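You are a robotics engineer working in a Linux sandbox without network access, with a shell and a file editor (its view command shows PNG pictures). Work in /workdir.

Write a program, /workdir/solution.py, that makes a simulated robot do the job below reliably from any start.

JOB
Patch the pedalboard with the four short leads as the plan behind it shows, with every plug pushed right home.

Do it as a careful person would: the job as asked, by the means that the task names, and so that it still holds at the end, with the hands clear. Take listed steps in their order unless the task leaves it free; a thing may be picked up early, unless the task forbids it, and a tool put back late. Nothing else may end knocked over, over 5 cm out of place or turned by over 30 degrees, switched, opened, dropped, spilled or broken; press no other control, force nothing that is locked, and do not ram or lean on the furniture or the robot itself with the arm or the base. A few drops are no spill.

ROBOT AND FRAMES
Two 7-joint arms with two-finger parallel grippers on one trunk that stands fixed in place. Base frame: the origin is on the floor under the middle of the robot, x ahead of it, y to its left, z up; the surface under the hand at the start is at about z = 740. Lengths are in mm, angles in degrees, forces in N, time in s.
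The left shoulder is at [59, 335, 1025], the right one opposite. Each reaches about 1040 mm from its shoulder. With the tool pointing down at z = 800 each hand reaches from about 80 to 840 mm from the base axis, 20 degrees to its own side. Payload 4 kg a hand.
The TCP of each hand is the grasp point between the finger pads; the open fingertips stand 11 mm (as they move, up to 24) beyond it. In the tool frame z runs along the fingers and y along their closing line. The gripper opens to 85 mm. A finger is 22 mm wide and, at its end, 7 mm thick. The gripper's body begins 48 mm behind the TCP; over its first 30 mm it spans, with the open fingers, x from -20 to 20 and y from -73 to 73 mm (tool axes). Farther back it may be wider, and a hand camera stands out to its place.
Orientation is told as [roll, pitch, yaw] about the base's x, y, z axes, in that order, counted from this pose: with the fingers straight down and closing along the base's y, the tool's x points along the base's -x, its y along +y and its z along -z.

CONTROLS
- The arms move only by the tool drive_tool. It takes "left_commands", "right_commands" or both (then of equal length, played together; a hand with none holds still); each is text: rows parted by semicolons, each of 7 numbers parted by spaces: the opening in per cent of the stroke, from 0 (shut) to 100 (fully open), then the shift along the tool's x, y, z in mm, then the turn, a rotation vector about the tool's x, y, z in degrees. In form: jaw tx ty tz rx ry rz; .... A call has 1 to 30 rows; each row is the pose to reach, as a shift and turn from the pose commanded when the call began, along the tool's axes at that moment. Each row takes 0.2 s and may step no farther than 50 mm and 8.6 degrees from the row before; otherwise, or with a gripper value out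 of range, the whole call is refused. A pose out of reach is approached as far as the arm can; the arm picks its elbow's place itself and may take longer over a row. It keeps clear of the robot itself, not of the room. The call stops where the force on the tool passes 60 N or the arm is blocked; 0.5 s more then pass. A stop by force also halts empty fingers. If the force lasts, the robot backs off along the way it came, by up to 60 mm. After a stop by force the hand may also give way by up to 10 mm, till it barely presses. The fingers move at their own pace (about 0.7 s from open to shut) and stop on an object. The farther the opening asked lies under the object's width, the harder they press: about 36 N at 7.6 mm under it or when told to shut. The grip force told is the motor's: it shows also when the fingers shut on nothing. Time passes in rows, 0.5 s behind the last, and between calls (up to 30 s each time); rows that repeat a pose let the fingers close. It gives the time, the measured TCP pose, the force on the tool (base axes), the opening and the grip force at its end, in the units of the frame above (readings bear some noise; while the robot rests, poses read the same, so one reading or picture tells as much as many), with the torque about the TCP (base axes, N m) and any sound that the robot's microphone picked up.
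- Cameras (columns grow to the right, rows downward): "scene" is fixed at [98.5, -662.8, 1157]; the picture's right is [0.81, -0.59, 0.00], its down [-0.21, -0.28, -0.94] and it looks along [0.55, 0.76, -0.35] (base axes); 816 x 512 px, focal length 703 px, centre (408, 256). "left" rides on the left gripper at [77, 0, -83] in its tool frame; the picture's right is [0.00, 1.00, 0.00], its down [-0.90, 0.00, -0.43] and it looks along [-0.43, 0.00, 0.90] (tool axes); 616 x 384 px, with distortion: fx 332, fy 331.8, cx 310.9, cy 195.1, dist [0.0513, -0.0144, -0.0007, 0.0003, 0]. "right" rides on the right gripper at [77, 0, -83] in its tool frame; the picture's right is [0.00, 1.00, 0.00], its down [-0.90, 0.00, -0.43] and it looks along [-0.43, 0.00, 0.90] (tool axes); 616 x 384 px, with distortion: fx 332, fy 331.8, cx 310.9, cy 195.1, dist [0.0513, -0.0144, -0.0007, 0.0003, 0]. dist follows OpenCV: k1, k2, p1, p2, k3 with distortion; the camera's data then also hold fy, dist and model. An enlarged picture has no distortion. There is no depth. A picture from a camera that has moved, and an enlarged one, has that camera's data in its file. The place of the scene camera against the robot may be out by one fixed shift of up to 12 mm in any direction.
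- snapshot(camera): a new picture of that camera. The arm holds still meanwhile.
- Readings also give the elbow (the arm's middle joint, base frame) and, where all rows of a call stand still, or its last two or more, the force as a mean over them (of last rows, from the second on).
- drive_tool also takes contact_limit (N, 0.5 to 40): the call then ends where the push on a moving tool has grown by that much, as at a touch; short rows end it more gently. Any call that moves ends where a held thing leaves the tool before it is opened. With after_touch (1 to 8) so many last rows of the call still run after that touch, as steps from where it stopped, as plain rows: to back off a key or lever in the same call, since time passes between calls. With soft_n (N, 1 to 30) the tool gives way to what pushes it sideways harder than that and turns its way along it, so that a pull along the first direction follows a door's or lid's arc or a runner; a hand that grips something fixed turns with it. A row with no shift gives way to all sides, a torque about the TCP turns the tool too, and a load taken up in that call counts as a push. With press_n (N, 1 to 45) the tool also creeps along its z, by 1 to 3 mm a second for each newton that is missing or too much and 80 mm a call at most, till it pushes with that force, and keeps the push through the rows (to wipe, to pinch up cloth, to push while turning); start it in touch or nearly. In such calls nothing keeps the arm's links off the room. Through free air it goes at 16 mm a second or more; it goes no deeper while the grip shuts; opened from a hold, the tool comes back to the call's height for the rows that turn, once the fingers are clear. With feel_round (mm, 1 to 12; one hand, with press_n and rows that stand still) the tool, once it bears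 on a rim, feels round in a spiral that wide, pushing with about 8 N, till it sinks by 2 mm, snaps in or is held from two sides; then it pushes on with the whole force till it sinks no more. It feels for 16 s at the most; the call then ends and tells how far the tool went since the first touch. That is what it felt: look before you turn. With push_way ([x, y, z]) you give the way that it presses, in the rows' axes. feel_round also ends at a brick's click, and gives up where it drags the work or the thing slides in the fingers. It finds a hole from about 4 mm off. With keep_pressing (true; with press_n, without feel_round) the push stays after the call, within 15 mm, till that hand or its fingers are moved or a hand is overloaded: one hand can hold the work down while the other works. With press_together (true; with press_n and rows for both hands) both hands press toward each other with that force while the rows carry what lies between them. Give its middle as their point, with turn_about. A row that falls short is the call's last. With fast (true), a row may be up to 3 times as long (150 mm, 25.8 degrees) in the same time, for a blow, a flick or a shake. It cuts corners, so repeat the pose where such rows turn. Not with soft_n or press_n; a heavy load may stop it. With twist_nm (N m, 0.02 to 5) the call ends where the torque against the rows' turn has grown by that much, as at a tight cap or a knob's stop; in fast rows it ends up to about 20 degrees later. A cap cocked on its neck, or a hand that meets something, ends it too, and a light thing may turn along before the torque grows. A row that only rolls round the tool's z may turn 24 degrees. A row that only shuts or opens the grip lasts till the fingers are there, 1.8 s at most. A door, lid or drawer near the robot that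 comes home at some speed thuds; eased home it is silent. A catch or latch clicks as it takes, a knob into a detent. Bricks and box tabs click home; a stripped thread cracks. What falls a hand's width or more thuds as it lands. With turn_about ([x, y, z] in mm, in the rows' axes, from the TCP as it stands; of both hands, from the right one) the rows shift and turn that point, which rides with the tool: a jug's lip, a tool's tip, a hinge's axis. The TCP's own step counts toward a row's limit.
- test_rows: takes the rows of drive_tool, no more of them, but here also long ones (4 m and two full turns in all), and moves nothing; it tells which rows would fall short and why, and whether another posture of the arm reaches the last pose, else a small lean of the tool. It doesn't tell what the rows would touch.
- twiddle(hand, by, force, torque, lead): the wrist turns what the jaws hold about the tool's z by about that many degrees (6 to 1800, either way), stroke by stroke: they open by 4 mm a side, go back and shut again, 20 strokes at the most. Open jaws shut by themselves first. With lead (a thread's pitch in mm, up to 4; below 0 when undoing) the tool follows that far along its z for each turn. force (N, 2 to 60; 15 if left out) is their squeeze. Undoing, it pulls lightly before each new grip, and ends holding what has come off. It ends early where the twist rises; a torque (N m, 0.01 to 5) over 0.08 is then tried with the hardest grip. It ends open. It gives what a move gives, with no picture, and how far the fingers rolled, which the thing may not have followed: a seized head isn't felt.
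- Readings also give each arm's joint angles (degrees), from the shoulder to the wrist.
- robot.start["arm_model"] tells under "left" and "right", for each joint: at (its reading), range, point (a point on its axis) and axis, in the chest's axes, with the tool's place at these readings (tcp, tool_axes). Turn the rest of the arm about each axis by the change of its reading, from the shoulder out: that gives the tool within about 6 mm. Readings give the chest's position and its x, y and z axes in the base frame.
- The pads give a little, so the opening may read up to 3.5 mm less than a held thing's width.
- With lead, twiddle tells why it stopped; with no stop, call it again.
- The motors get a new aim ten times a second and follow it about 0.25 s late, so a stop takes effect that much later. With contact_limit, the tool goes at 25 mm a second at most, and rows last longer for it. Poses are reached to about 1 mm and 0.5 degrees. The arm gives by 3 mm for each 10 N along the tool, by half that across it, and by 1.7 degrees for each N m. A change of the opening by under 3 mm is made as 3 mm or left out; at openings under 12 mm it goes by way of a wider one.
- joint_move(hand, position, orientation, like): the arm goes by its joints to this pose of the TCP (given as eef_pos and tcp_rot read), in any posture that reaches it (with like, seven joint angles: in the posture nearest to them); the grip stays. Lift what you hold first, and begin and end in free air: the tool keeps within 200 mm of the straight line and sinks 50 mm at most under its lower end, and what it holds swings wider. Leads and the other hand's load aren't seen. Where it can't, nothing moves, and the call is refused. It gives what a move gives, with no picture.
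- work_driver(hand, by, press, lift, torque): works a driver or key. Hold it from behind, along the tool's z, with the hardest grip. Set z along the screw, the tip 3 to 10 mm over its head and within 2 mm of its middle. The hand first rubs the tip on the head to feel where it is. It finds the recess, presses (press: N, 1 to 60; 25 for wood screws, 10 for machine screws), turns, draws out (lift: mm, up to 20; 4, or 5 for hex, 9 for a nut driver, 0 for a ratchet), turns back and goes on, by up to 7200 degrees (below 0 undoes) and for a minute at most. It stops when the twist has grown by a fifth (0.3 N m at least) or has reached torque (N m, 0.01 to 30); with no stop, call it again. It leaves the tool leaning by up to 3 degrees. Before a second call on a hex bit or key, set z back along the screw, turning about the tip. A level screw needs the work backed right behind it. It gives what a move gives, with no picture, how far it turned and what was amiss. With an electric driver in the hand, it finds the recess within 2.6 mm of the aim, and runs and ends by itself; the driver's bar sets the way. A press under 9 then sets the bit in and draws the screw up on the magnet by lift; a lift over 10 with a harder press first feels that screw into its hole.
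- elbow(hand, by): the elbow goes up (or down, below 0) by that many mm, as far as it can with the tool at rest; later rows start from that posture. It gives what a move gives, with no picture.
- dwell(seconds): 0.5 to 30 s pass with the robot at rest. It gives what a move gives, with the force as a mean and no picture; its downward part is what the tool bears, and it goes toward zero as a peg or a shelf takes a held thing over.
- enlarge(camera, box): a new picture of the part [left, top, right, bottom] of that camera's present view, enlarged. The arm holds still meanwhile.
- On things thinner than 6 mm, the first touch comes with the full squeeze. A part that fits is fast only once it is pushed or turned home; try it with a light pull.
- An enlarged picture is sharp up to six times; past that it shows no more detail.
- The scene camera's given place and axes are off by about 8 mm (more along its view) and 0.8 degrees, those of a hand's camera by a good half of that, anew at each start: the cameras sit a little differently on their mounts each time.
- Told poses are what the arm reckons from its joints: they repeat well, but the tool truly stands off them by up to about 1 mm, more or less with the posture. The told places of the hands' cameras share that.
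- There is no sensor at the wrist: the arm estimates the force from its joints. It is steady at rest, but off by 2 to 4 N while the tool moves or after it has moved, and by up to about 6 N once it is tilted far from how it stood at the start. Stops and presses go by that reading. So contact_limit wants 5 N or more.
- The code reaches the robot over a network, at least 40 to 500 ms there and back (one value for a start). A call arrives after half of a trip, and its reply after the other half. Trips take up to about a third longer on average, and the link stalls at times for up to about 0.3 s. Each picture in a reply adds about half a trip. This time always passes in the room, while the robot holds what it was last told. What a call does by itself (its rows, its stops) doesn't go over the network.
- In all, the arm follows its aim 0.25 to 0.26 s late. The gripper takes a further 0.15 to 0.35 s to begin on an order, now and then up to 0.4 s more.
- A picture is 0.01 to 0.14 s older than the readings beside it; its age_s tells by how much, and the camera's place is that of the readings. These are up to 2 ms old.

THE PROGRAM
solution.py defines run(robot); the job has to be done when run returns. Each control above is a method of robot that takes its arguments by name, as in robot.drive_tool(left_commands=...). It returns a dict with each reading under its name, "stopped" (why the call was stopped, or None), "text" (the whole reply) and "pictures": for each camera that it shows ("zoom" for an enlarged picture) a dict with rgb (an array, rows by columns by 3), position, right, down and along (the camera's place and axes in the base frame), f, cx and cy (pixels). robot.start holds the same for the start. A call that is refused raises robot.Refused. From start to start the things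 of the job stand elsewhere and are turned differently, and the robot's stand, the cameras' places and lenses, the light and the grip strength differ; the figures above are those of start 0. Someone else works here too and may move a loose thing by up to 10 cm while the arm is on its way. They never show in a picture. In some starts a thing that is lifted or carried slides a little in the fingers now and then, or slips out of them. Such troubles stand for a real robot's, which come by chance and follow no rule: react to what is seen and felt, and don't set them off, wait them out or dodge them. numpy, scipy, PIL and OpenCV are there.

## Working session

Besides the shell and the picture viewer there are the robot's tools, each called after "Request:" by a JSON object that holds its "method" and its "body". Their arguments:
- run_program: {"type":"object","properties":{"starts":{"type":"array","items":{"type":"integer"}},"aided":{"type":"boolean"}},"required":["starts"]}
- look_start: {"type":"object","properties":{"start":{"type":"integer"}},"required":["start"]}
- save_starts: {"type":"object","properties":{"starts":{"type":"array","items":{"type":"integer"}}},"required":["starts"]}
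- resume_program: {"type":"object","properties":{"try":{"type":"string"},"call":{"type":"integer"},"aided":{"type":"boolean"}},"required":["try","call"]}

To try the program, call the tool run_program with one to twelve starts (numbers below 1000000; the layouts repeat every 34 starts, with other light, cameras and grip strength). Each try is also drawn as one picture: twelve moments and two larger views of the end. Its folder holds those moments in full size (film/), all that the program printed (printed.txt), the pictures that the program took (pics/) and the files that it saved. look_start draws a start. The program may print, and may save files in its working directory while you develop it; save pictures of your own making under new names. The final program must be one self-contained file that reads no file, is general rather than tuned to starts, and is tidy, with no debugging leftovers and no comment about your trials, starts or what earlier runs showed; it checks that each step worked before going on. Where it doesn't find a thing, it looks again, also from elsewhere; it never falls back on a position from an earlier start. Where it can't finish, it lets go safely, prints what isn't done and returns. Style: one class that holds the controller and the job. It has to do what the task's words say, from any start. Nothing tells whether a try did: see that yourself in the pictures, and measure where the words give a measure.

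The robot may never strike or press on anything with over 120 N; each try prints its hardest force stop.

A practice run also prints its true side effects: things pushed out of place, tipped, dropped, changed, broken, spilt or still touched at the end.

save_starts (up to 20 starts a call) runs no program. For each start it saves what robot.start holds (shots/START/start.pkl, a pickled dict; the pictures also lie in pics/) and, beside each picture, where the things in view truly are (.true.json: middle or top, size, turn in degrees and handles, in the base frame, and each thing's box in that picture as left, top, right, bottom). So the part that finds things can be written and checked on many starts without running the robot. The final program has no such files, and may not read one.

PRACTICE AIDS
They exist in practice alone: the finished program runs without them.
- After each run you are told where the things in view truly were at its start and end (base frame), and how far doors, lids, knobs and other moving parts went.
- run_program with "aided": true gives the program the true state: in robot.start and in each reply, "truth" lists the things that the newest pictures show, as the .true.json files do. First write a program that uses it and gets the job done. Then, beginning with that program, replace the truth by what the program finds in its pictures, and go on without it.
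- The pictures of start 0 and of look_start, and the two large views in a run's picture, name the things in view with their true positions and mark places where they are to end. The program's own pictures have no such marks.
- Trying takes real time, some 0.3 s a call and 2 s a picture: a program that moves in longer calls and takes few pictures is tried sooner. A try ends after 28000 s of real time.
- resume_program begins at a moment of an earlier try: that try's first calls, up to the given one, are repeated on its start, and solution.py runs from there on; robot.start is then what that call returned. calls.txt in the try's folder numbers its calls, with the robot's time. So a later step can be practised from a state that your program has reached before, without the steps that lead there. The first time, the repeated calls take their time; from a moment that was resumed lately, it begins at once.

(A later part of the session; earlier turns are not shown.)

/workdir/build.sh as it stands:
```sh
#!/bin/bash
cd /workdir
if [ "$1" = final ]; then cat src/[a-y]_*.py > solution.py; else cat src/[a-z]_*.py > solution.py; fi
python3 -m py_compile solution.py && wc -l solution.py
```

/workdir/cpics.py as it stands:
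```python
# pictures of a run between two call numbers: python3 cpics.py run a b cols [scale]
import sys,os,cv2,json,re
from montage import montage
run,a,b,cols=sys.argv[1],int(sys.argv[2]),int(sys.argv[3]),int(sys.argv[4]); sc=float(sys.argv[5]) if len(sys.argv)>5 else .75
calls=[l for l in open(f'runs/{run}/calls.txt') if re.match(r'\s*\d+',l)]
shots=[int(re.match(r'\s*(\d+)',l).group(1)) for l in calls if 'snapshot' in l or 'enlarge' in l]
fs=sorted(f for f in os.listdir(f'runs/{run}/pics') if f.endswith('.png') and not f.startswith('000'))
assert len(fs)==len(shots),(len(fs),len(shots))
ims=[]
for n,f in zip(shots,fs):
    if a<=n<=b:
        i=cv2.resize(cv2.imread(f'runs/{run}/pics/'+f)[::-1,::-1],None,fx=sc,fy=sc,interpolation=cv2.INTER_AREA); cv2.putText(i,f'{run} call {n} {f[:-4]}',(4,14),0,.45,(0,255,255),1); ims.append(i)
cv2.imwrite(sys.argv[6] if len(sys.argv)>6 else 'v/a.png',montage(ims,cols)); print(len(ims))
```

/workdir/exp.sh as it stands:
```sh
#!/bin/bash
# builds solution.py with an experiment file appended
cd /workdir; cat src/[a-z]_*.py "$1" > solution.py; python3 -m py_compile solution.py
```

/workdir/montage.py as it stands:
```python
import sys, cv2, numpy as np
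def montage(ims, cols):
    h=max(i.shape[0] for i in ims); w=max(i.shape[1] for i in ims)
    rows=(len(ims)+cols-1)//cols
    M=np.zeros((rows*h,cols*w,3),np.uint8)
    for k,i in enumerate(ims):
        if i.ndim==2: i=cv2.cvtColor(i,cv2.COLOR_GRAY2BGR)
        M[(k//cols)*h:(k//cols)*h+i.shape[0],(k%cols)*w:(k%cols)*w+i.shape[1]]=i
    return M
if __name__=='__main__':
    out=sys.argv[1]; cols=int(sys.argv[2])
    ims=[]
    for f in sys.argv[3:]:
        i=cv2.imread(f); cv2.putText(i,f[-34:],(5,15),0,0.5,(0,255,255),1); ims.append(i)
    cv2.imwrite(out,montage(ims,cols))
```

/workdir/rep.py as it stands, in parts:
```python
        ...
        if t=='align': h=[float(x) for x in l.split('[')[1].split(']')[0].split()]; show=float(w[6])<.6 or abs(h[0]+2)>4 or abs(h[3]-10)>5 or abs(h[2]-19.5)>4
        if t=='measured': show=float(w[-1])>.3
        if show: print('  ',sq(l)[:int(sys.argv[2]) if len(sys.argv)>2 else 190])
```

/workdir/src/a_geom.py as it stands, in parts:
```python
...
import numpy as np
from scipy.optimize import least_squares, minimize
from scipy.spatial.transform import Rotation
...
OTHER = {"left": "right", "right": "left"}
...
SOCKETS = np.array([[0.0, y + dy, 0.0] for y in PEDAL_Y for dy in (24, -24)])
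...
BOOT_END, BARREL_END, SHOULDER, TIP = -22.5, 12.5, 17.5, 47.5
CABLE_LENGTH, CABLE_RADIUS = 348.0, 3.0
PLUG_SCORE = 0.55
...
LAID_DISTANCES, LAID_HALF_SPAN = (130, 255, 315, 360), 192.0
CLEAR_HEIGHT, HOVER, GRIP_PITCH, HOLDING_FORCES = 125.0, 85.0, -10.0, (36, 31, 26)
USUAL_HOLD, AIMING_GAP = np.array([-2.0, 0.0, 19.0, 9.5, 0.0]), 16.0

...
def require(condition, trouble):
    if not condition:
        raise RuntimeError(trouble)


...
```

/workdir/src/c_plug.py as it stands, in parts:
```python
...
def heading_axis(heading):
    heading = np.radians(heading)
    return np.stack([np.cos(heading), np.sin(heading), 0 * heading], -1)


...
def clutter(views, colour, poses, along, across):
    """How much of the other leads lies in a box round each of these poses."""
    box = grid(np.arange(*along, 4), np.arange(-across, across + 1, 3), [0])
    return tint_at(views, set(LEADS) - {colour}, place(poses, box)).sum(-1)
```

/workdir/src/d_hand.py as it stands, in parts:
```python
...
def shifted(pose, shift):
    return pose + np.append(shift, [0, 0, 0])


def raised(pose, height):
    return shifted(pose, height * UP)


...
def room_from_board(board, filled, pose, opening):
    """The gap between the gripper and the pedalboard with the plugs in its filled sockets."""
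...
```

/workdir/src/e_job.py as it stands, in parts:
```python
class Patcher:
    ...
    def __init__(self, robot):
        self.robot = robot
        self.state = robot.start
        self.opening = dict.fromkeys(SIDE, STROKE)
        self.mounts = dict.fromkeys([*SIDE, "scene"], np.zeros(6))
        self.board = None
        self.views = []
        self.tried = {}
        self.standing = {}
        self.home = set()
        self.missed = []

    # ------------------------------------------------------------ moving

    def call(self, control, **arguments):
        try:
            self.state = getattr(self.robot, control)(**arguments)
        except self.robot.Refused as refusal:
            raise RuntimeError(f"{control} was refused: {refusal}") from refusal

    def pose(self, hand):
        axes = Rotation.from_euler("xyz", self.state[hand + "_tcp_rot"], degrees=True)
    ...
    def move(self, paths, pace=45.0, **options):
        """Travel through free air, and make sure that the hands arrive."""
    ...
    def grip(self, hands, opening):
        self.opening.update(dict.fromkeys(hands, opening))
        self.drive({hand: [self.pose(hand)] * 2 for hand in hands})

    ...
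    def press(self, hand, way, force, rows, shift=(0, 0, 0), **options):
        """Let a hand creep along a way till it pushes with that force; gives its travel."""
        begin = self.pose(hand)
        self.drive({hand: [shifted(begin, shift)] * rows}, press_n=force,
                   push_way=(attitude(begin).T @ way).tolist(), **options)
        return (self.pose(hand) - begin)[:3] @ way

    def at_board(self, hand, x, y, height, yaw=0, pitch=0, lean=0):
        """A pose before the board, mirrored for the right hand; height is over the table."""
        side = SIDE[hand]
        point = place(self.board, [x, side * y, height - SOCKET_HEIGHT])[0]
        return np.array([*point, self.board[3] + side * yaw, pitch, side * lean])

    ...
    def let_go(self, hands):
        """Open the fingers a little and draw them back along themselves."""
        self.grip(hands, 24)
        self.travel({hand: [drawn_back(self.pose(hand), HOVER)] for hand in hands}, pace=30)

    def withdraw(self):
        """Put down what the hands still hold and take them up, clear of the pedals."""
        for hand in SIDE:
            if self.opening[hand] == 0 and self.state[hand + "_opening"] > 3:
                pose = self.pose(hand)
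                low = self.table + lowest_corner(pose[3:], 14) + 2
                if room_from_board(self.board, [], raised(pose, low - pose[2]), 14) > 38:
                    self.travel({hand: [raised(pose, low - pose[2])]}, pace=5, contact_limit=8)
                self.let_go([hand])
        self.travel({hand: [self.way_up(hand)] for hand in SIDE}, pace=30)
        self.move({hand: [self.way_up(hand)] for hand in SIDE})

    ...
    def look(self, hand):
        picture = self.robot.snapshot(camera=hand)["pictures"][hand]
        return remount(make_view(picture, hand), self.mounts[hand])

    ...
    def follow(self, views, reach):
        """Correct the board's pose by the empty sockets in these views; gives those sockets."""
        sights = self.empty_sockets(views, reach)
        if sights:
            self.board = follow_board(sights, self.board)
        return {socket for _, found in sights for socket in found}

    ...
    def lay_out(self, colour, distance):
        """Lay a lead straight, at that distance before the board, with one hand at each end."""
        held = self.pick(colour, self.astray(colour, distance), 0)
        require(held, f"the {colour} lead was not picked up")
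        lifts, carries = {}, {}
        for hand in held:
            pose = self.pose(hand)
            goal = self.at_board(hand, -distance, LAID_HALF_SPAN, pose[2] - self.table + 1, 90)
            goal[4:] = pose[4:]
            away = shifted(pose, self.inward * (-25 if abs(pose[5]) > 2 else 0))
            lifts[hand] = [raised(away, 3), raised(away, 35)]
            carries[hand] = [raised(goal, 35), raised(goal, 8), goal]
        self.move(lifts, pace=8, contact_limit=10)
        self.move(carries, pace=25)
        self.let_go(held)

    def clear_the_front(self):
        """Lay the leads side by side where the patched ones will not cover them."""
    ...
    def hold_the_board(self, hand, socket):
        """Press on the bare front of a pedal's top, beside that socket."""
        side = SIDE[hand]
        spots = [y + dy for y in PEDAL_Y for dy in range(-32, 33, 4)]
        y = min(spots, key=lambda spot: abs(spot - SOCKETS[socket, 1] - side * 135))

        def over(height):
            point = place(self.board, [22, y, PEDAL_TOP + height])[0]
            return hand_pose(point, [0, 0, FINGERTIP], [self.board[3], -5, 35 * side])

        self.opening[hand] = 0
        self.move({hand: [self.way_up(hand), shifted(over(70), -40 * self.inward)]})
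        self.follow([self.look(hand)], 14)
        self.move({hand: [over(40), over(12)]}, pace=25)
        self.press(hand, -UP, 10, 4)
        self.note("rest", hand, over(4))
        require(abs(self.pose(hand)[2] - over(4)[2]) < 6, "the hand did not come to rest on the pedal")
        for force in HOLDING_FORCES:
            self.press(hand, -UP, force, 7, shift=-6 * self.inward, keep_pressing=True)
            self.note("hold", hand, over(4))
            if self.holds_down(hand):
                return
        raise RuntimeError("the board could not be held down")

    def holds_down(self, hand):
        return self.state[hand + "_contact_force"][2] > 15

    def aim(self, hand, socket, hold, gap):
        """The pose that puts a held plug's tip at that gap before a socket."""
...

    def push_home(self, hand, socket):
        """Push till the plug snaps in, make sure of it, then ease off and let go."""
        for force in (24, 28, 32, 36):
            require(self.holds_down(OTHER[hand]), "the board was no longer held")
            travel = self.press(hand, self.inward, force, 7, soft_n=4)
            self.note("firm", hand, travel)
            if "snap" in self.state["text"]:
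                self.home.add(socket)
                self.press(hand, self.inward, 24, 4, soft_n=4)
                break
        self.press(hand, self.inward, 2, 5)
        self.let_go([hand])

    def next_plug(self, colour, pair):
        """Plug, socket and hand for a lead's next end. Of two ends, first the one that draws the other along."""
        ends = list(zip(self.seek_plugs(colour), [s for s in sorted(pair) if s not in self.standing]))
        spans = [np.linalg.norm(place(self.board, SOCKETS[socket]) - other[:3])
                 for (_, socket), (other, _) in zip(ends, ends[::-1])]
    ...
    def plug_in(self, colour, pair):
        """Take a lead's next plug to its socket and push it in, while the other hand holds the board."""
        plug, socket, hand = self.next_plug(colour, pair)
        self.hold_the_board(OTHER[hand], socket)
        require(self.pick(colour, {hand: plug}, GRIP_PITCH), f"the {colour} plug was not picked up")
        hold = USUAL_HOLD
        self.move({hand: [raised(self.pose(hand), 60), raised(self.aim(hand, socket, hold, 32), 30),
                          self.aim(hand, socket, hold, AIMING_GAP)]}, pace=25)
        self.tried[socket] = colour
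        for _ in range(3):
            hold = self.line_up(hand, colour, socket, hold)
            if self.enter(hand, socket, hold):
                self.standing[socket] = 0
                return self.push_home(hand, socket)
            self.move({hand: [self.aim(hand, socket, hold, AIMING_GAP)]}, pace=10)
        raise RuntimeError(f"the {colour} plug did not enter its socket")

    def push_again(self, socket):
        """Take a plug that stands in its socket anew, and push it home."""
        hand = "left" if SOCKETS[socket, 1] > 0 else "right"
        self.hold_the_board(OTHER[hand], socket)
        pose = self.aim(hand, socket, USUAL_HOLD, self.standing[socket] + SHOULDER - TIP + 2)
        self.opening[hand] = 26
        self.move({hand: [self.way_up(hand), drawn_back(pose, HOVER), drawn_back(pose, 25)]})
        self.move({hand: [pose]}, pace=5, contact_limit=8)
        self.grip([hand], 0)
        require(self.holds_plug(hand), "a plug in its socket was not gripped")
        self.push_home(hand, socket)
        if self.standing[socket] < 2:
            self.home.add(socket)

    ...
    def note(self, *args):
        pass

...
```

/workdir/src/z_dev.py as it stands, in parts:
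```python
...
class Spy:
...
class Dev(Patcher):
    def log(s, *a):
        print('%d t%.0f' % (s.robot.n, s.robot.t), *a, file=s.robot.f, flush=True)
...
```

```bash
cd /workdir && cp -r src src_bak_014 && python3 - <<'EOF'
import re
p='src/e_job.py'; s=open(p).read()
def rep(a,b):
    global s
    assert s.count(a)==1,(s.count(a),a)
    s=s.replace(a,b)
rep('''        self.missed = []

    # ---''','''        self.missed = []
        self.snapped = False

    # ---''')
rep('''            raise RuntimeError(f"{control} was refused: {refusal}") from refusal
''','''            raise RuntimeError(f"{control} was refused: {refusal}") from refusal
        self.snapped |= "snap" in self.state["text"]
''')
rep('''                if room_from_board(self.board, [], raised(pose, low - pose[2]), 14) > 38:
                    self.travel({hand: [raised(pose, low - pose[2])]}, pace=5, contact_limit=8)
''','''                down = raised(pose, low - pose[2])
                if pose[2] > low + 10 and room_from_board(self.board, [], down, 14) > 38:
                    self.travel({hand: [down]}, pace=4, contact_limit=8)
''')
rep('''        lifts, carries = {}, {}
''','''        lifts, goals = {}, {}
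''')
rep('''            goal = self.at_board(hand, -distance, LAID_HALF_SPAN, pose[2] - self.table + 1, 90)
            goal[4:] = pose[4:]
            away = shifted(pose, self.inward * (-25 if abs(pose[5]) > 2 else 0))
            lifts[hand] = [raised(away, 3), raised(away, 35)]
            carries[hand] = [raised(goal, 35), raised(goal, 8), goal]
        self.move(lifts, pace=8, contact_limit=10)
        self.move(carries, pace=25)
''','''            away = shifted(pose, self.inward * (-25 if abs(pose[5]) > 2 else 0))
            lifts[hand] = [raised(away, 3), raised(away, 35)]
            goals[hand] = self.at_board(hand, -distance, LAID_HALF_SPAN, pose[2] - self.table + 1, 90, *pose[4:])
            goals[hand][5] = pose[5]
        self.move(lifts, pace=8, contact_limit=10)
        self.move({hand: [raised(goal, 35), raised(goal, 18)] for hand, goal in goals.items()}, pace=25)
        self.travel({hand: [goal] for hand, goal in goals.items()}, pace=3, contact_limit=8)
''')
rep('''90, *pose[4:])
            goals[hand][5] = pose[5]
''','''90)
            goals[hand][4:] = pose[4:]
''')
rep('''        self.follow([self.look(hand)], 14)
        self.move({hand: [over(40), over(12)]}, pace=25)
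''','''        seen = self.follow([self.look(hand)], 14)
        self.note("holdsee", hand, (socket, seen))
        self.move({hand: [over(40), over(12)]}, pace=25)
''')
rep('''    def push_home(self, hand, socket):
        """Push till the plug snaps in, make sure of it, then ease off and let go."""
        for force in (24, 28, 32, 36):
            require(self.holds_down(OTHER[hand]), "the board was no longer held")
            travel = self.press(hand, self.inward, force, 7, soft_n=4)
            self.note("firm", hand, travel)
            if "snap" in self.state["text"]:
                self.home.add(socket)
                self.press(hand, self.inward, 24, 4, soft_n=4)
                break
        self.press(hand, self.inward, 2, 5)
        self.let_go([hand])
''','''    def push_home(self, hand, socket):
        """Push till the plug snaps in, make sure of it and ease off."""
        for force in PUSHING_FORCES:
            require(self.holds_down(OTHER[hand]), "the board was no longer held")
            self.press(hand, self.inward, force, 7, soft_n=4)
            self.note("firm", hand, force)
            if self.snapped:
                self.home.add(socket)
                self.press(hand, self.inward, PUSHING_FORCES[0], 4, soft_n=4)
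                break
        self.press(hand, self.inward, 2, 5)

    def draw_out(self, hand, distance, **options):
        """Take a held plug straight back, tail first."""
        pose = self.pose(hand)
        self.travel({hand: [shifted(pose, -distance * heading_axis(pose[3]))]}, pace=5, **options)
''')
rep('''        hold = USUAL_HOLD
        self.move({hand: [raised(self.pose(hand), 60), raised(self.aim(hand, socket, hold, 32), 30),
                          self.aim(hand, socket, hold, AIMING_GAP)]}, pace=25)
        self.tried[socket] = colour
''','''        self.note("clutter", hand, clutter(self.views, colour, plug, (BARREL_END, TIP + 15), 21))
        if clutter(self.views, colour, plug, (BARREL_END, TIP + 15), 21) > 3:  # Another cable may lie over the pin.
            self.travel({hand: [raised(self.pose(hand), 7)]})
            self.draw_out(hand, 45, contact_limit=10)
        hold = USUAL_HOLD
        self.move({hand: [raised(self.pose(hand), 60), raised(self.aim(hand, socket, hold, 32), 30),
                          self.aim(hand, socket, hold, AIMING_GAP)]}, pace=25)
        self.tried[socket], self.snapped = colour, False
''')
rep('''                self.standing[socket] = 0
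                return self.push_home(hand, socket)
''','''                self.standing[socket] = 0
                self.push_home(hand, socket)
                return self.let_go([hand])
''')
rep('''        """Take a plug that stands in its socket anew, and push it home."""''','''        """Take a plug in its socket anew and push it home; one that is blocked is drawn out again."""''')
rep('''        self.push_home(hand, socket)
        if self.standing[socket] < 2:
            self.home.add(socket)
''','''        self.snapped = False
        self.push_home(hand, socket)
        if self.snapped or self.standing[socket] < 2:
            self.home.add(socket)
            self.let_go([hand])
        else:
            self.note("trouble", hand, "drawing out")
            self.draw_out(hand, 90, soft_n=4)
''')
open(p,'w').write(s)
p='src/a_geom.py'; s=open(p).read()
rep('''CLEAR_HEIGHT, HOVER, GRIP_PITCH, HOLDING_FORCES = 125.0, 85.0, -10.0, (36, 31, 26)
''','''CLEAR_HEIGHT, HOVER, GRIP_PITCH = 125.0, 85.0, -10.0
HOLDING_FORCES, PUSHING_FORCES = (36, 31, 26), (24, 28, 32, 36)
''')
rep("import least_squares, minimize","import least_squares")
rep("CABLE_LENGTH, CABLE_RADIUS = 348.0, 3.0","CABLE_RADIUS = 3.0")
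open(p,'w').write(s)
EOF
grep -n "CABLE_LENGTH\|minimize" src/*.py
cat > x3.py <<'EOF'

# provoked faults, for practice only
class Sab(Dev):
    done = set()
    def once(s, k):
        if k in s.done: return False
        s.done.add(k); s.log('TROUBLE provoked', k); return True
    def line_up(s, hand, colour, socket, hold):
        if socket in (4, 5) and s.once(('drop', socket)): s.grip([hand], 30)
        return Dev.line_up(s, hand, colour, socket, hold)
    def straddle(s, hand, target, pitch):
        if pitch == 0 and hand == 'right' and s.robot.n > 60 and s.once('miss lay'): return False
        if pitch != 0 and len(s.home) == 2 and s.once('miss plug'): return False
        return Dev.straddle(s, hand, target, pitch)
    def push_home(s, hand, socket):
        Dev.push_home(s, hand, socket)
        if socket == 2 and (s.once('deaf1') or s.once('deaf2')):
            s.home.discard(socket); s.snapped = False; s.standing[socket] = 3
def run(robot):
    d = Sab(Spy(robot)); d.data = []
    try: d.run()
    except Exception: d.log(traceback.format_exc()); print(traceback.format_exc()[-400:])
    print('t', d.robot.t)
    pickle.dump(d.data, open('data.pkl', 'wb'))
EOF
./exp.sh x3.py
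```

```text
(no output)
```

Request:
{"method": "run_program", "body": {"starts": [1,2], "aided": true}}

```text
start 1: the program ran to its end; ended at 1000 s after 561 calls; force stops 0; side effects: none; picture: runs/015_start1/film.png
truly, at the start (base frame, mm): red patch lead middle [478.0, -30.0, 743.0]; red jack plug middle [466.0, 177.0, 747.0], turned 163.0 degrees; red jack plug middle [490.0, -237.0, 747.0], turned 172.0 degrees; yellow patch lead middle [540.0, 5.0, 743.0]; yellow jack plug middle [548.0, 212.0, 747.0], turned 172.0 degrees; yellow jack plug middle [532.0, -202.0, 747.0], turned 1.0 degrees; green patch lead middle [581.0, -16.0, 743.0]; green jack plug middle [581.0, 191.0, 747.0], turned 163.0 degrees; green jack plug middle [581.0, -223.0, 747.0], turned 21.0 degrees; purple patch lead middle [615.0, -12.0, 743.0]; purple jack plug middle [618.0, 195.0, 747.0], turned 173.0 degrees; purple jack plug middle [613.0, -219.0, 747.0], turned 2.0 degrees; green blade switch middle [483.0, -345.0, 763.0], turned -90.0 degrees; red scrap tray middle [548.0, 320.0, 756.0], turned -90.0 degrees; cream switch tip middle [458.0, -410.0, 748.0], turned -90.0 degrees; blue shielding can middle [525.0, 515.0, 841.0], turned -90.0 degrees
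truly, at the end (base frame, mm): red patch lead middle [565.0, 50.0, 771.0]; red jack plug middle [664.0, 161.0, 781.0], turned -87.0 degrees; red jack plug middle [666.0, -67.0, 781.0], turned -91.0 degrees; yellow patch lead middle [558.0, -115.0, 768.0]; yellow jack plug middle [666.0, -19.0, 781.0], turned -88.0 degrees; yellow jack plug middle [668.0, -181.0, 781.0], turned -91.0 degrees; green patch lead middle [580.0, -49.0, 768.0]; green jack plug middle [665.0, 48.0, 781.0], turned -89.0 degrees; green jack plug middle [667.0, -133.0, 781.0], turned -91.0 degrees; purple patch lead middle [551.0, 148.0, 762.0]; purple jack plug middle [663.0, 209.0, 781.0], turned 58.0 degrees; purple jack plug middle [664.0, 95.0, 781.0], turned -90.0 degrees; green blade switch middle [483.0, -345.0, 763.0], turned -90.0 degrees; red scrap tray middle [548.0, 320.0, 756.0], turned -90.0 degrees; cream switch tip middle [458.0, -410.0, 748.0], turned -90.0 degrees; blue shielding can middle [525.0, 515.0, 841.0], turned -90.0 degrees
the green plug was not picked up
the yellow plug slipped out of the fingers
the red plug slipped out of the fingers
not done: []
t 999.4

start 2: the program ran to its end; ended at 885 s after 548 calls; force stops 0; side effects: none; picture: runs/015_start2/film.png
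truly, at the start (base frame, mm): red patch lead middle [501.0, 23.0, 743.0]; red jack plug middle [509.0, 230.0, 747.0], turned 158.0 degrees; red jack plug middle [494.0, -184.0, 747.0], turned 167.0 degrees; yellow patch lead middle [563.0, 9.0, 743.0]; yellow jack plug middle [563.0, 216.0, 747.0], turned 174.0 degrees; yellow jack plug middle [562.0, -198.0, 747.0], turned 3.0 degrees; green patch lead middle [621.0, -8.0, 743.0]; green jack plug middle [620.0, 199.0, 747.0], turned 164.0 degrees; green jack plug middle [622.0, -215.0, 747.0], turned 18.0 degrees; purple patch lead middle [669.0, -8.0, 743.0]; purple jack plug middle [671.0, 199.0, 747.0], turned 174.0 degrees; purple jack plug middle [667.0, -215.0, 747.0], turned 3.0 degrees; red scrap tray middle [598.0, 320.0, 756.0], turned -90.0 degrees; green blade switch middle [533.0, -345.0, 763.0], turned -90.0 degrees; blue shielding can middle [575.0, 515.0, 841.0], turned -90.0 degrees; cream switch tip middle [508.0, -410.0, 748.0], turned -90.0 degrees
truly, at the end (base frame, mm): red patch lead middle [605.0, 71.0, 770.0]; red jack plug middle [704.0, 181.0, 781.0], turned -87.0 degrees; red jack plug middle [705.0, -47.0, 781.0], turned -90.0 degrees; yellow patch lead middle [596.0, -95.0, 768.0]; yellow jack plug middle [705.0, 1.0, 781.0], turned -89.0 degrees; yellow jack plug middle [706.0, -161.0, 781.0], turned -91.0 degrees; green patch lead middle [618.0, -32.0, 769.0]; green jack plug middle [705.0, 67.0, 781.0], turned -90.0 degrees; green jack plug middle [705.0, -113.0, 781.0], turned -92.0 degrees; purple patch lead middle [591.0, 168.0, 762.0]; purple jack plug middle [704.0, 229.0, 781.0], turned 60.0 degrees; purple jack plug middle [705.0, 115.0, 781.0], turned -91.0 degrees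; red scrap tray middle [598.0, 322.0, 756.0], turned -90.0 degrees; green blade switch middle [533.0, -345.0, 763.0], turned -90.0 degrees; blue shielding can middle [575.0, 515.0, 841.0], turned -90.0 degrees; cream switch tip middle [508.0, -410.0, 748.0], turned -90.0 degrees
the green plug was not picked up
the yellow plug slipped out of the fingers
the red plug slipped out of the fingers
not done: []
t 884.4
```

```bash
cd /workdir && python3 rep.py 015; grep -h -E "CLUTTER|HOLDSEE" runs/015_*/log.txt | awk '{$1="";$2="";printf "%s;",$0}'; echo; grep -A12 "deaf1" runs/015_start1/log.txt | cut -c1-200
```

```text
== 015_start1 ['not done: []', 't 999.4']
  board  [669.9 14.7 781.1 0.8] ([74 ->  [670.5 14.7 781.1 0.7]  0p 0.99 -0.4 | 2p 1.00 -0.1 | 6g 0.99 0.1 | 3g 1.00 0.0 | 7y 0.82 -0.6 | 4y 0.98 0.1 | 1r 1.00 -0.5 | 5r 1.00 -0.1 [0, 1, 2, 3, 4, 5, 6, 7]
   85 t133 TROUBLE provoked miss lay
   163 t273 feel l 18.9 F [-6.5 1.5 3.2] Fo 34.8 ([651.0, 209.0, 781.0], 89) ([740.0, 15.0, 781.0], -89.0) ['the left tool went since the first touch: [7.0, -0.1, 0.6]', 'stopped in row 5 (left
   197 t334 TROUBLE provoked deaf1
   220 t378 TROUBLE provoked deaf2
   220 t378 TROUBLE drawing out []
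   271 t471 TROUBLE provoked miss plug
   271 t471 TROUBLE the green plug was not picked up ['taken']
   286 t499 TUG (array([-253.8, -139.1, -37. ]), 4.4, array([30., 30., 0.])) 
   405 t720 TROUBLE provoked ('drop', 4)
   406 t721 TROUBLE the yellow plug slipped out of the fingers []
   493 t883 TROUBLE provoked ('drop', 5)
   494 t885 TROUBLE the red plug slipped out of the fingers []
   519 t927 align r 5 red 0.56 [ 2.7 0. 11.5 25. -0.4] corr [ 3.4 0.7 -6.7 0. -15.5 0.3] err [ 2.6 0.1 -1.6] {5}
   522 t930 align r 5 red 0.53 [ 3.8 0. 10.9 26. 0. ] corr [ 0.7 -0.3 -1.1 -0.2 -1.1 -0.3] err [ 1.6 0.3 -0.1] {5}
== 015_start2 ['not done: []', 't 884.4']
  board  [709.1 33.5 780.1 0.2] ([78 ->  [708.3 33.3 780.1 0.3]  0p 0.97 -1.4 | 2p 0.92 -1.5 | 6g 0.99 -0.8 | 3g 0.98 -1.5 | 7y 0.89 -1.8 | 4y 1.00 -1.2 | 1r 0.95 -1.3 | 5r 1.00 -1.5 [0, 1, 2, 3, 4, 5, 6, 7]
   85 t121 TROUBLE provoked miss lay
   202 t309 TROUBLE provoked deaf1
   225 t349 TROUBLE provoked deaf2
   225 t349 TROUBLE drawing out []
   279 t441 TROUBLE provoked miss plug
   279 t441 TROUBLE the green plug was not picked up ['taken']
   294 t467 TUG (array([-254.4, -139.9, -37. ]), 4.3, array([30., 30., 0.])) 
   390 t625 feel r 21.7 F [-8.2 -1.8 1.3] Fo 35.9 ([693.0, -161.0, 782.0], 89) ([780.0, 34.0, 781.0], -90.0) ['the right tool went since the first touch: [15.9, -1.1, 0.4]', 'stopped in row 5 (
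   416 t670 TROUBLE provoked ('drop', 4)
   417 t672 TROUBLE the yellow plug slipped out of the fingers []
   502 t815 TROUBLE provoked ('drop', 5)
   503 t817 TROUBLE the red plug slipped out of the fingers []
   528 t854 align r 5 red 0.57 [ 3.5 0.3 12.7 24.8 -0.4] corr [ 0.2 0.7 -5.2 0.1 -15. -0. ] err [ 0.5 -0.7 0. ] {5}
   531 t857 align r 5 red 0.52 [ 3.4 -0.3 12.6 23.5 -0. ] corr [ 2. -0.3 0.4 -0.1 1.1 0.1] err [-0.1 -0.7 -1. ] {5}
  HOLDSEE (0, {0, 1, 2, 3, 4});  CLUTTER 0.14855379;  HOLDSEE (2, {1, 2, 3, 4, 5, 6, 7});  CLUTTER 0.0;  HOLDSEE (2, {3, 4, 5, 6});  HOLDSEE (2, {1, 2, 3, 4, 5, 6, 7});  CLUTTER 0.0;  HOLDSEE (6, {3, 4, 5, 6, 7});  HOLDSEE (6, {3, 4, 5, 6, 7});  CLUTTER 0.0;  HOLDSEE (3, {3, 4, 5});  CLUTTER 0.0;  HOLDSEE (7, {4, 5, 7});  CLUTTER 0.0;  HOLDSEE (4, {4, 5});  CLUTTER 0.0;  HOLDSEE (4, {4, 5});  CLUTTER 73.9554;  HOLDSEE (1, {1, 5});  CLUTTER 0.0;  HOLDSEE (5, {5});  CLUTTER 0.0;  HOLDSEE (5, {5});  CLUTTER 31.987906;  HOLDSEE (5, set());  HOLDSEE (0, {0, 1, 2, 3});  CLUTTER 75.21245;  HOLDSEE (2, {1, 2, 3, 4, 5, 6, 7});  CLUTTER 0.0;  HOLDSEE (2, {1, 3, 4, 5, 6});  HOLDSEE (2, {1, 2, 3, 4, 5, 6, 7});  CLUTTER 0.0;  HOLDSEE (6, {3, 4, 5, 6, 7});  HOLDSEE (6, {3, 4, 5, 6, 7});  CLUTTER 0.0;  HOLDSEE (3, {3, 4, 5});  CLUTTER 0.0006459366;  HOLDSEE (7, {4, 5, 7});  CLUTTER 0.0;  HOLDSEE (4, {4, 5});  CLUTTER 0.0;  HOLDSEE (4, {4, 5});  CLUTTER 56.74676;  HOLDSEE (1, {1});  CLUTTER 0.0;  HOLDSEE (5, {5});  CLUTTER 0.0;  HOLDSEE (5, {5});  CLUTTER 43.473072;
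197 t334 TROUBLE provoked deaf1
204 t344 inspect [670.1  14.6 781.1   0.8] ([740.0, 15.0, 781.0], -89.0) 0p 0.99 -0.4 | 2p 1.00 -0.1 [0]
209 t354 HOLDSEE (2, {3, 4, 5, 6}) 
211 t358 rest r d [ 0.4 -0.4  0.4  0.2 -0.  -0.4] F [-2.5 -0.4  5.7] 0.0  [ 19.9 -67.   49. ] [  0.8  -5.  -35. ]  
212 t360 hold r d [ 0.  -0.9 -0.   0.4 -1.  -1.4] F [-2.9 -3.5 30.5] 0.0  [ 19.9 -67.   49. ] [  0.8  -5.  -35. ]  
216 t369 firm l 24 F [-20.2   0.6   5.6] Fo 35.5 ([664.0, 95.0, 781.0], 90) ([740.0, 15.0, 781.0], -89.0) []
217 t372 firm l 28 F [-25.9   0.5   3.5] Fo 35.3 ([664.0, 95.0, 781.0], 91) ([740.0, 15.0, 781.0], -89.0) []
218 t374 firm l 32 F [-29.2   1.4   3.1] Fo 35.0 ([664.0, 95.0, 781.0], 90) ([740.0, 15.0, 781.0], -89.0) []
219 t376 firm l 36 F [-35.    1.4   3.4] Fo 34.9 ([664.0, 95.0, 781.0], 90) ([740.0, 15.0, 781.0], -89.0) []
220 t378 TROUBLE provoked deaf2
220 t378 TROUBLE drawing out []
229 t394 inspect [670.2  14.9 781.1   0.8] ([740.0, 15.0, 781.0], -89.0) 0p 1.00 -0.5 | 2p 0.00 9.8 [0]
234 t403 HOLDSEE (2, {1, 2, 3, 4, 5, 6, 7}) 
```

```bash
cd /workdir && tail -24 runs/015_start1/log.txt | cut -c1-220; python3 cpics.py 015_start1 496 540 4 0.7
```

```text
492 t878 grip r d [0. 0. 0. 0. 0. 0.] F [-3.   0.7  0.6] 14.1  [-322.3  -55.2  -15.4] [-130.9  -10.1   -0. ] ([336.0, -58.0, 747.0], 90) 
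492 t878 CLUTTER 0.0 
493 t883 TROUBLE provoked ('drop', 5)
494 t885 TROUBLE the red plug slipped out of the fingers []
499 t892 inspect [670.4  15.  781.1   0.7] ([740.0, 15.0, 781.0], -89.0) 0p 1.00 -0.4 | 2p 0.99 -0.0 | 6g 0.97 0.0 | 3g 1.00 0.1 | 7y 0.87 -0.9 | 4y 0.98 0.0 | 1r 1.00 -0.3 | 5r 0.00 9.8 [0, 1, 2, 3, 4, 6, 7]
504 t902 HOLDSEE (5, {5}) 
506 t906 rest l d [-0.  -0.4  0.5  0.1 -0.  -0.1] F [-1.   1.2  3.5] 0.0  [19.9 67.  49. ] [ 0.7 -5.  35. ]  
507 t908 hold l d [-0.5  0.1 -0.  -0.2 -1.1  1. ] F [-1.1  4.  30.1] 0.0  [19.9 67.  49. ] [ 0.7 -5.  35. ]  
512 t917 touch r d [-0.5  0.1 -1.8 -0.1 -0.2 -0. ] F [-0.8 -1.   2.1] 28.3  [ -76.8 -110.   -14. ] [-51.3 -10.    0. ]  
514 t920 grip r d [0. 0. 0. 0. 0. 0.] F [-2.2 -0.6 -0.9] 14.1  [ -77.1 -110.3  -15.2] [-51.3 -10.2   0.1] ([600.0, -103.0, 752.0], 74) 
514 t920 CLUTTER 31.987906 
519 t927 align r 5 red 0.56 [ 2.7  0.  11.5 25.  -0.4] corr [  3.4   0.7  -6.7   0.  -15.5   0.3] err [ 2.6  0.1 -1.6] {5}
522 t930 align r 5 red 0.53 [ 3.8  0.  10.9 26.   0. ] corr [ 0.7 -0.3 -1.1 -0.2 -1.1 -0.3] err [ 1.6  0.3 -0.1] {5}
525 t937 soft r 13.2 F [-2.2  0.3 -0.2] Fo 36.4 ([647.0, -67.0, 781.0], 89) ([740.0, 15.0, 781.0], -89.0) []
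526 t939 firm r 24 F [-14.2  -3.5   2.9] Fo 35.9 ([663.0, -67.0, 781.0], 90) ([740.0, 15.0, 781.0], -89.0) []
527 t941 firm r 28 F [-26.8  -4.    3.2] Fo 35.9 ([663.0, -67.0, 781.0], 89) ([740.0, 15.0, 781.0], -89.0) []
528 t943 firm r 32 F [-31.1  -3.4   2.4] Fo 35.8 ([664.0, -67.0, 781.0], 89) ([740.0, 15.0, 781.0], -89.0) []
529 t945 firm r 36 F [-35.1  -3.    2.6] Fo 35.6 ([664.0, -67.0, 781.0], 89) ([740.0, 15.0, 781.0], -89.0) []
537 t957 inspect [670.5  14.7 781.1   0.7] ([740.0, 15.0, 781.0], -89.0) 0p 1.00 -0.7 | 2p 1.00 -0.2 | 6g 0.98 -0.1 | 3g 1.00 -0.0 | 7y 0.84 -0.8 | 4y 0.99 -0.1 | 1r 1.00 -0.7 | 5r 0.99 2.5 [0, 1, 2, 3, 4, 6, 7]
542 t966 HOLDSEE (5, set()) 
544 t970 rest l d [-0.9 -0.1  0.4  0.1 -0.   0.4] F [-0.8  2.1  3. ] 0.0  [19.9 67.  49. ] [ 0.7 -5.  35. ]  
545 t972 hold l d [-1.4  0.4 -0.1 -0.2 -1.1  1.4] F [-0.2  3.7 30.1] 0.0  [19.9 67.  49. ] [ 0.7 -5.  35. ]  
549 t981 firm r 24 F [-18.2  -2.6   4.6] Fo 35.3 ([666.0, -67.0, 781.0], 90) ([740.0, 15.0, 781.0], -89.0) ['heard: snap']
558 t995 inspect [670.5  14.7 781.1   0.7] ([740.0, 15.0, 781.0], -89.0) 0p 0.99 -0.4 | 2p 1.00 -0.1 | 6g 0.99 0.1 | 3g 1.00 0.0 | 7y 0.82 -0.6 | 4y 0.98 0.1 | 1r 1.00 -0.5 | 5r 1.00 -0.1 [0, 1, 2, 3, 4, 5, 6, 7]
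14
```

```bash
cd /workdir && python3 - <<'EOF'
p='src/e_job.py'; s=open(p).read()
def rep(a,b):
    global s
    assert s.count(a)==1,(s.count(a),a)
    s=s.replace(a,b)
rep('''        self.note("holdsee", hand, (socket, seen))
        self.move({hand: [over(40), over(12)]}, pace=25)
''','''        self.note("holdsee", hand, (socket, seen))
        require(seen or len(SOCKETS) - len(self.standing) < 2, "the board is no longer where it was")
        self.move({hand: [over(40), over(12)]}, pace=10, contact_limit=10)
''')
open(p,'w').write(s)
p='rep.py'; s=open(p).read()
rep("        if t=='measured'","        if t=='HOLDSEE': show='set()' in l\n        if t=='CLUTTER': show=float(w[3])>3\n        if t=='firm': show=w[4] in('32','36')\n        if t=='measured'")
open(p,'w').write(s)
EOF
./build.sh
```

```text
1200 solution.py
```

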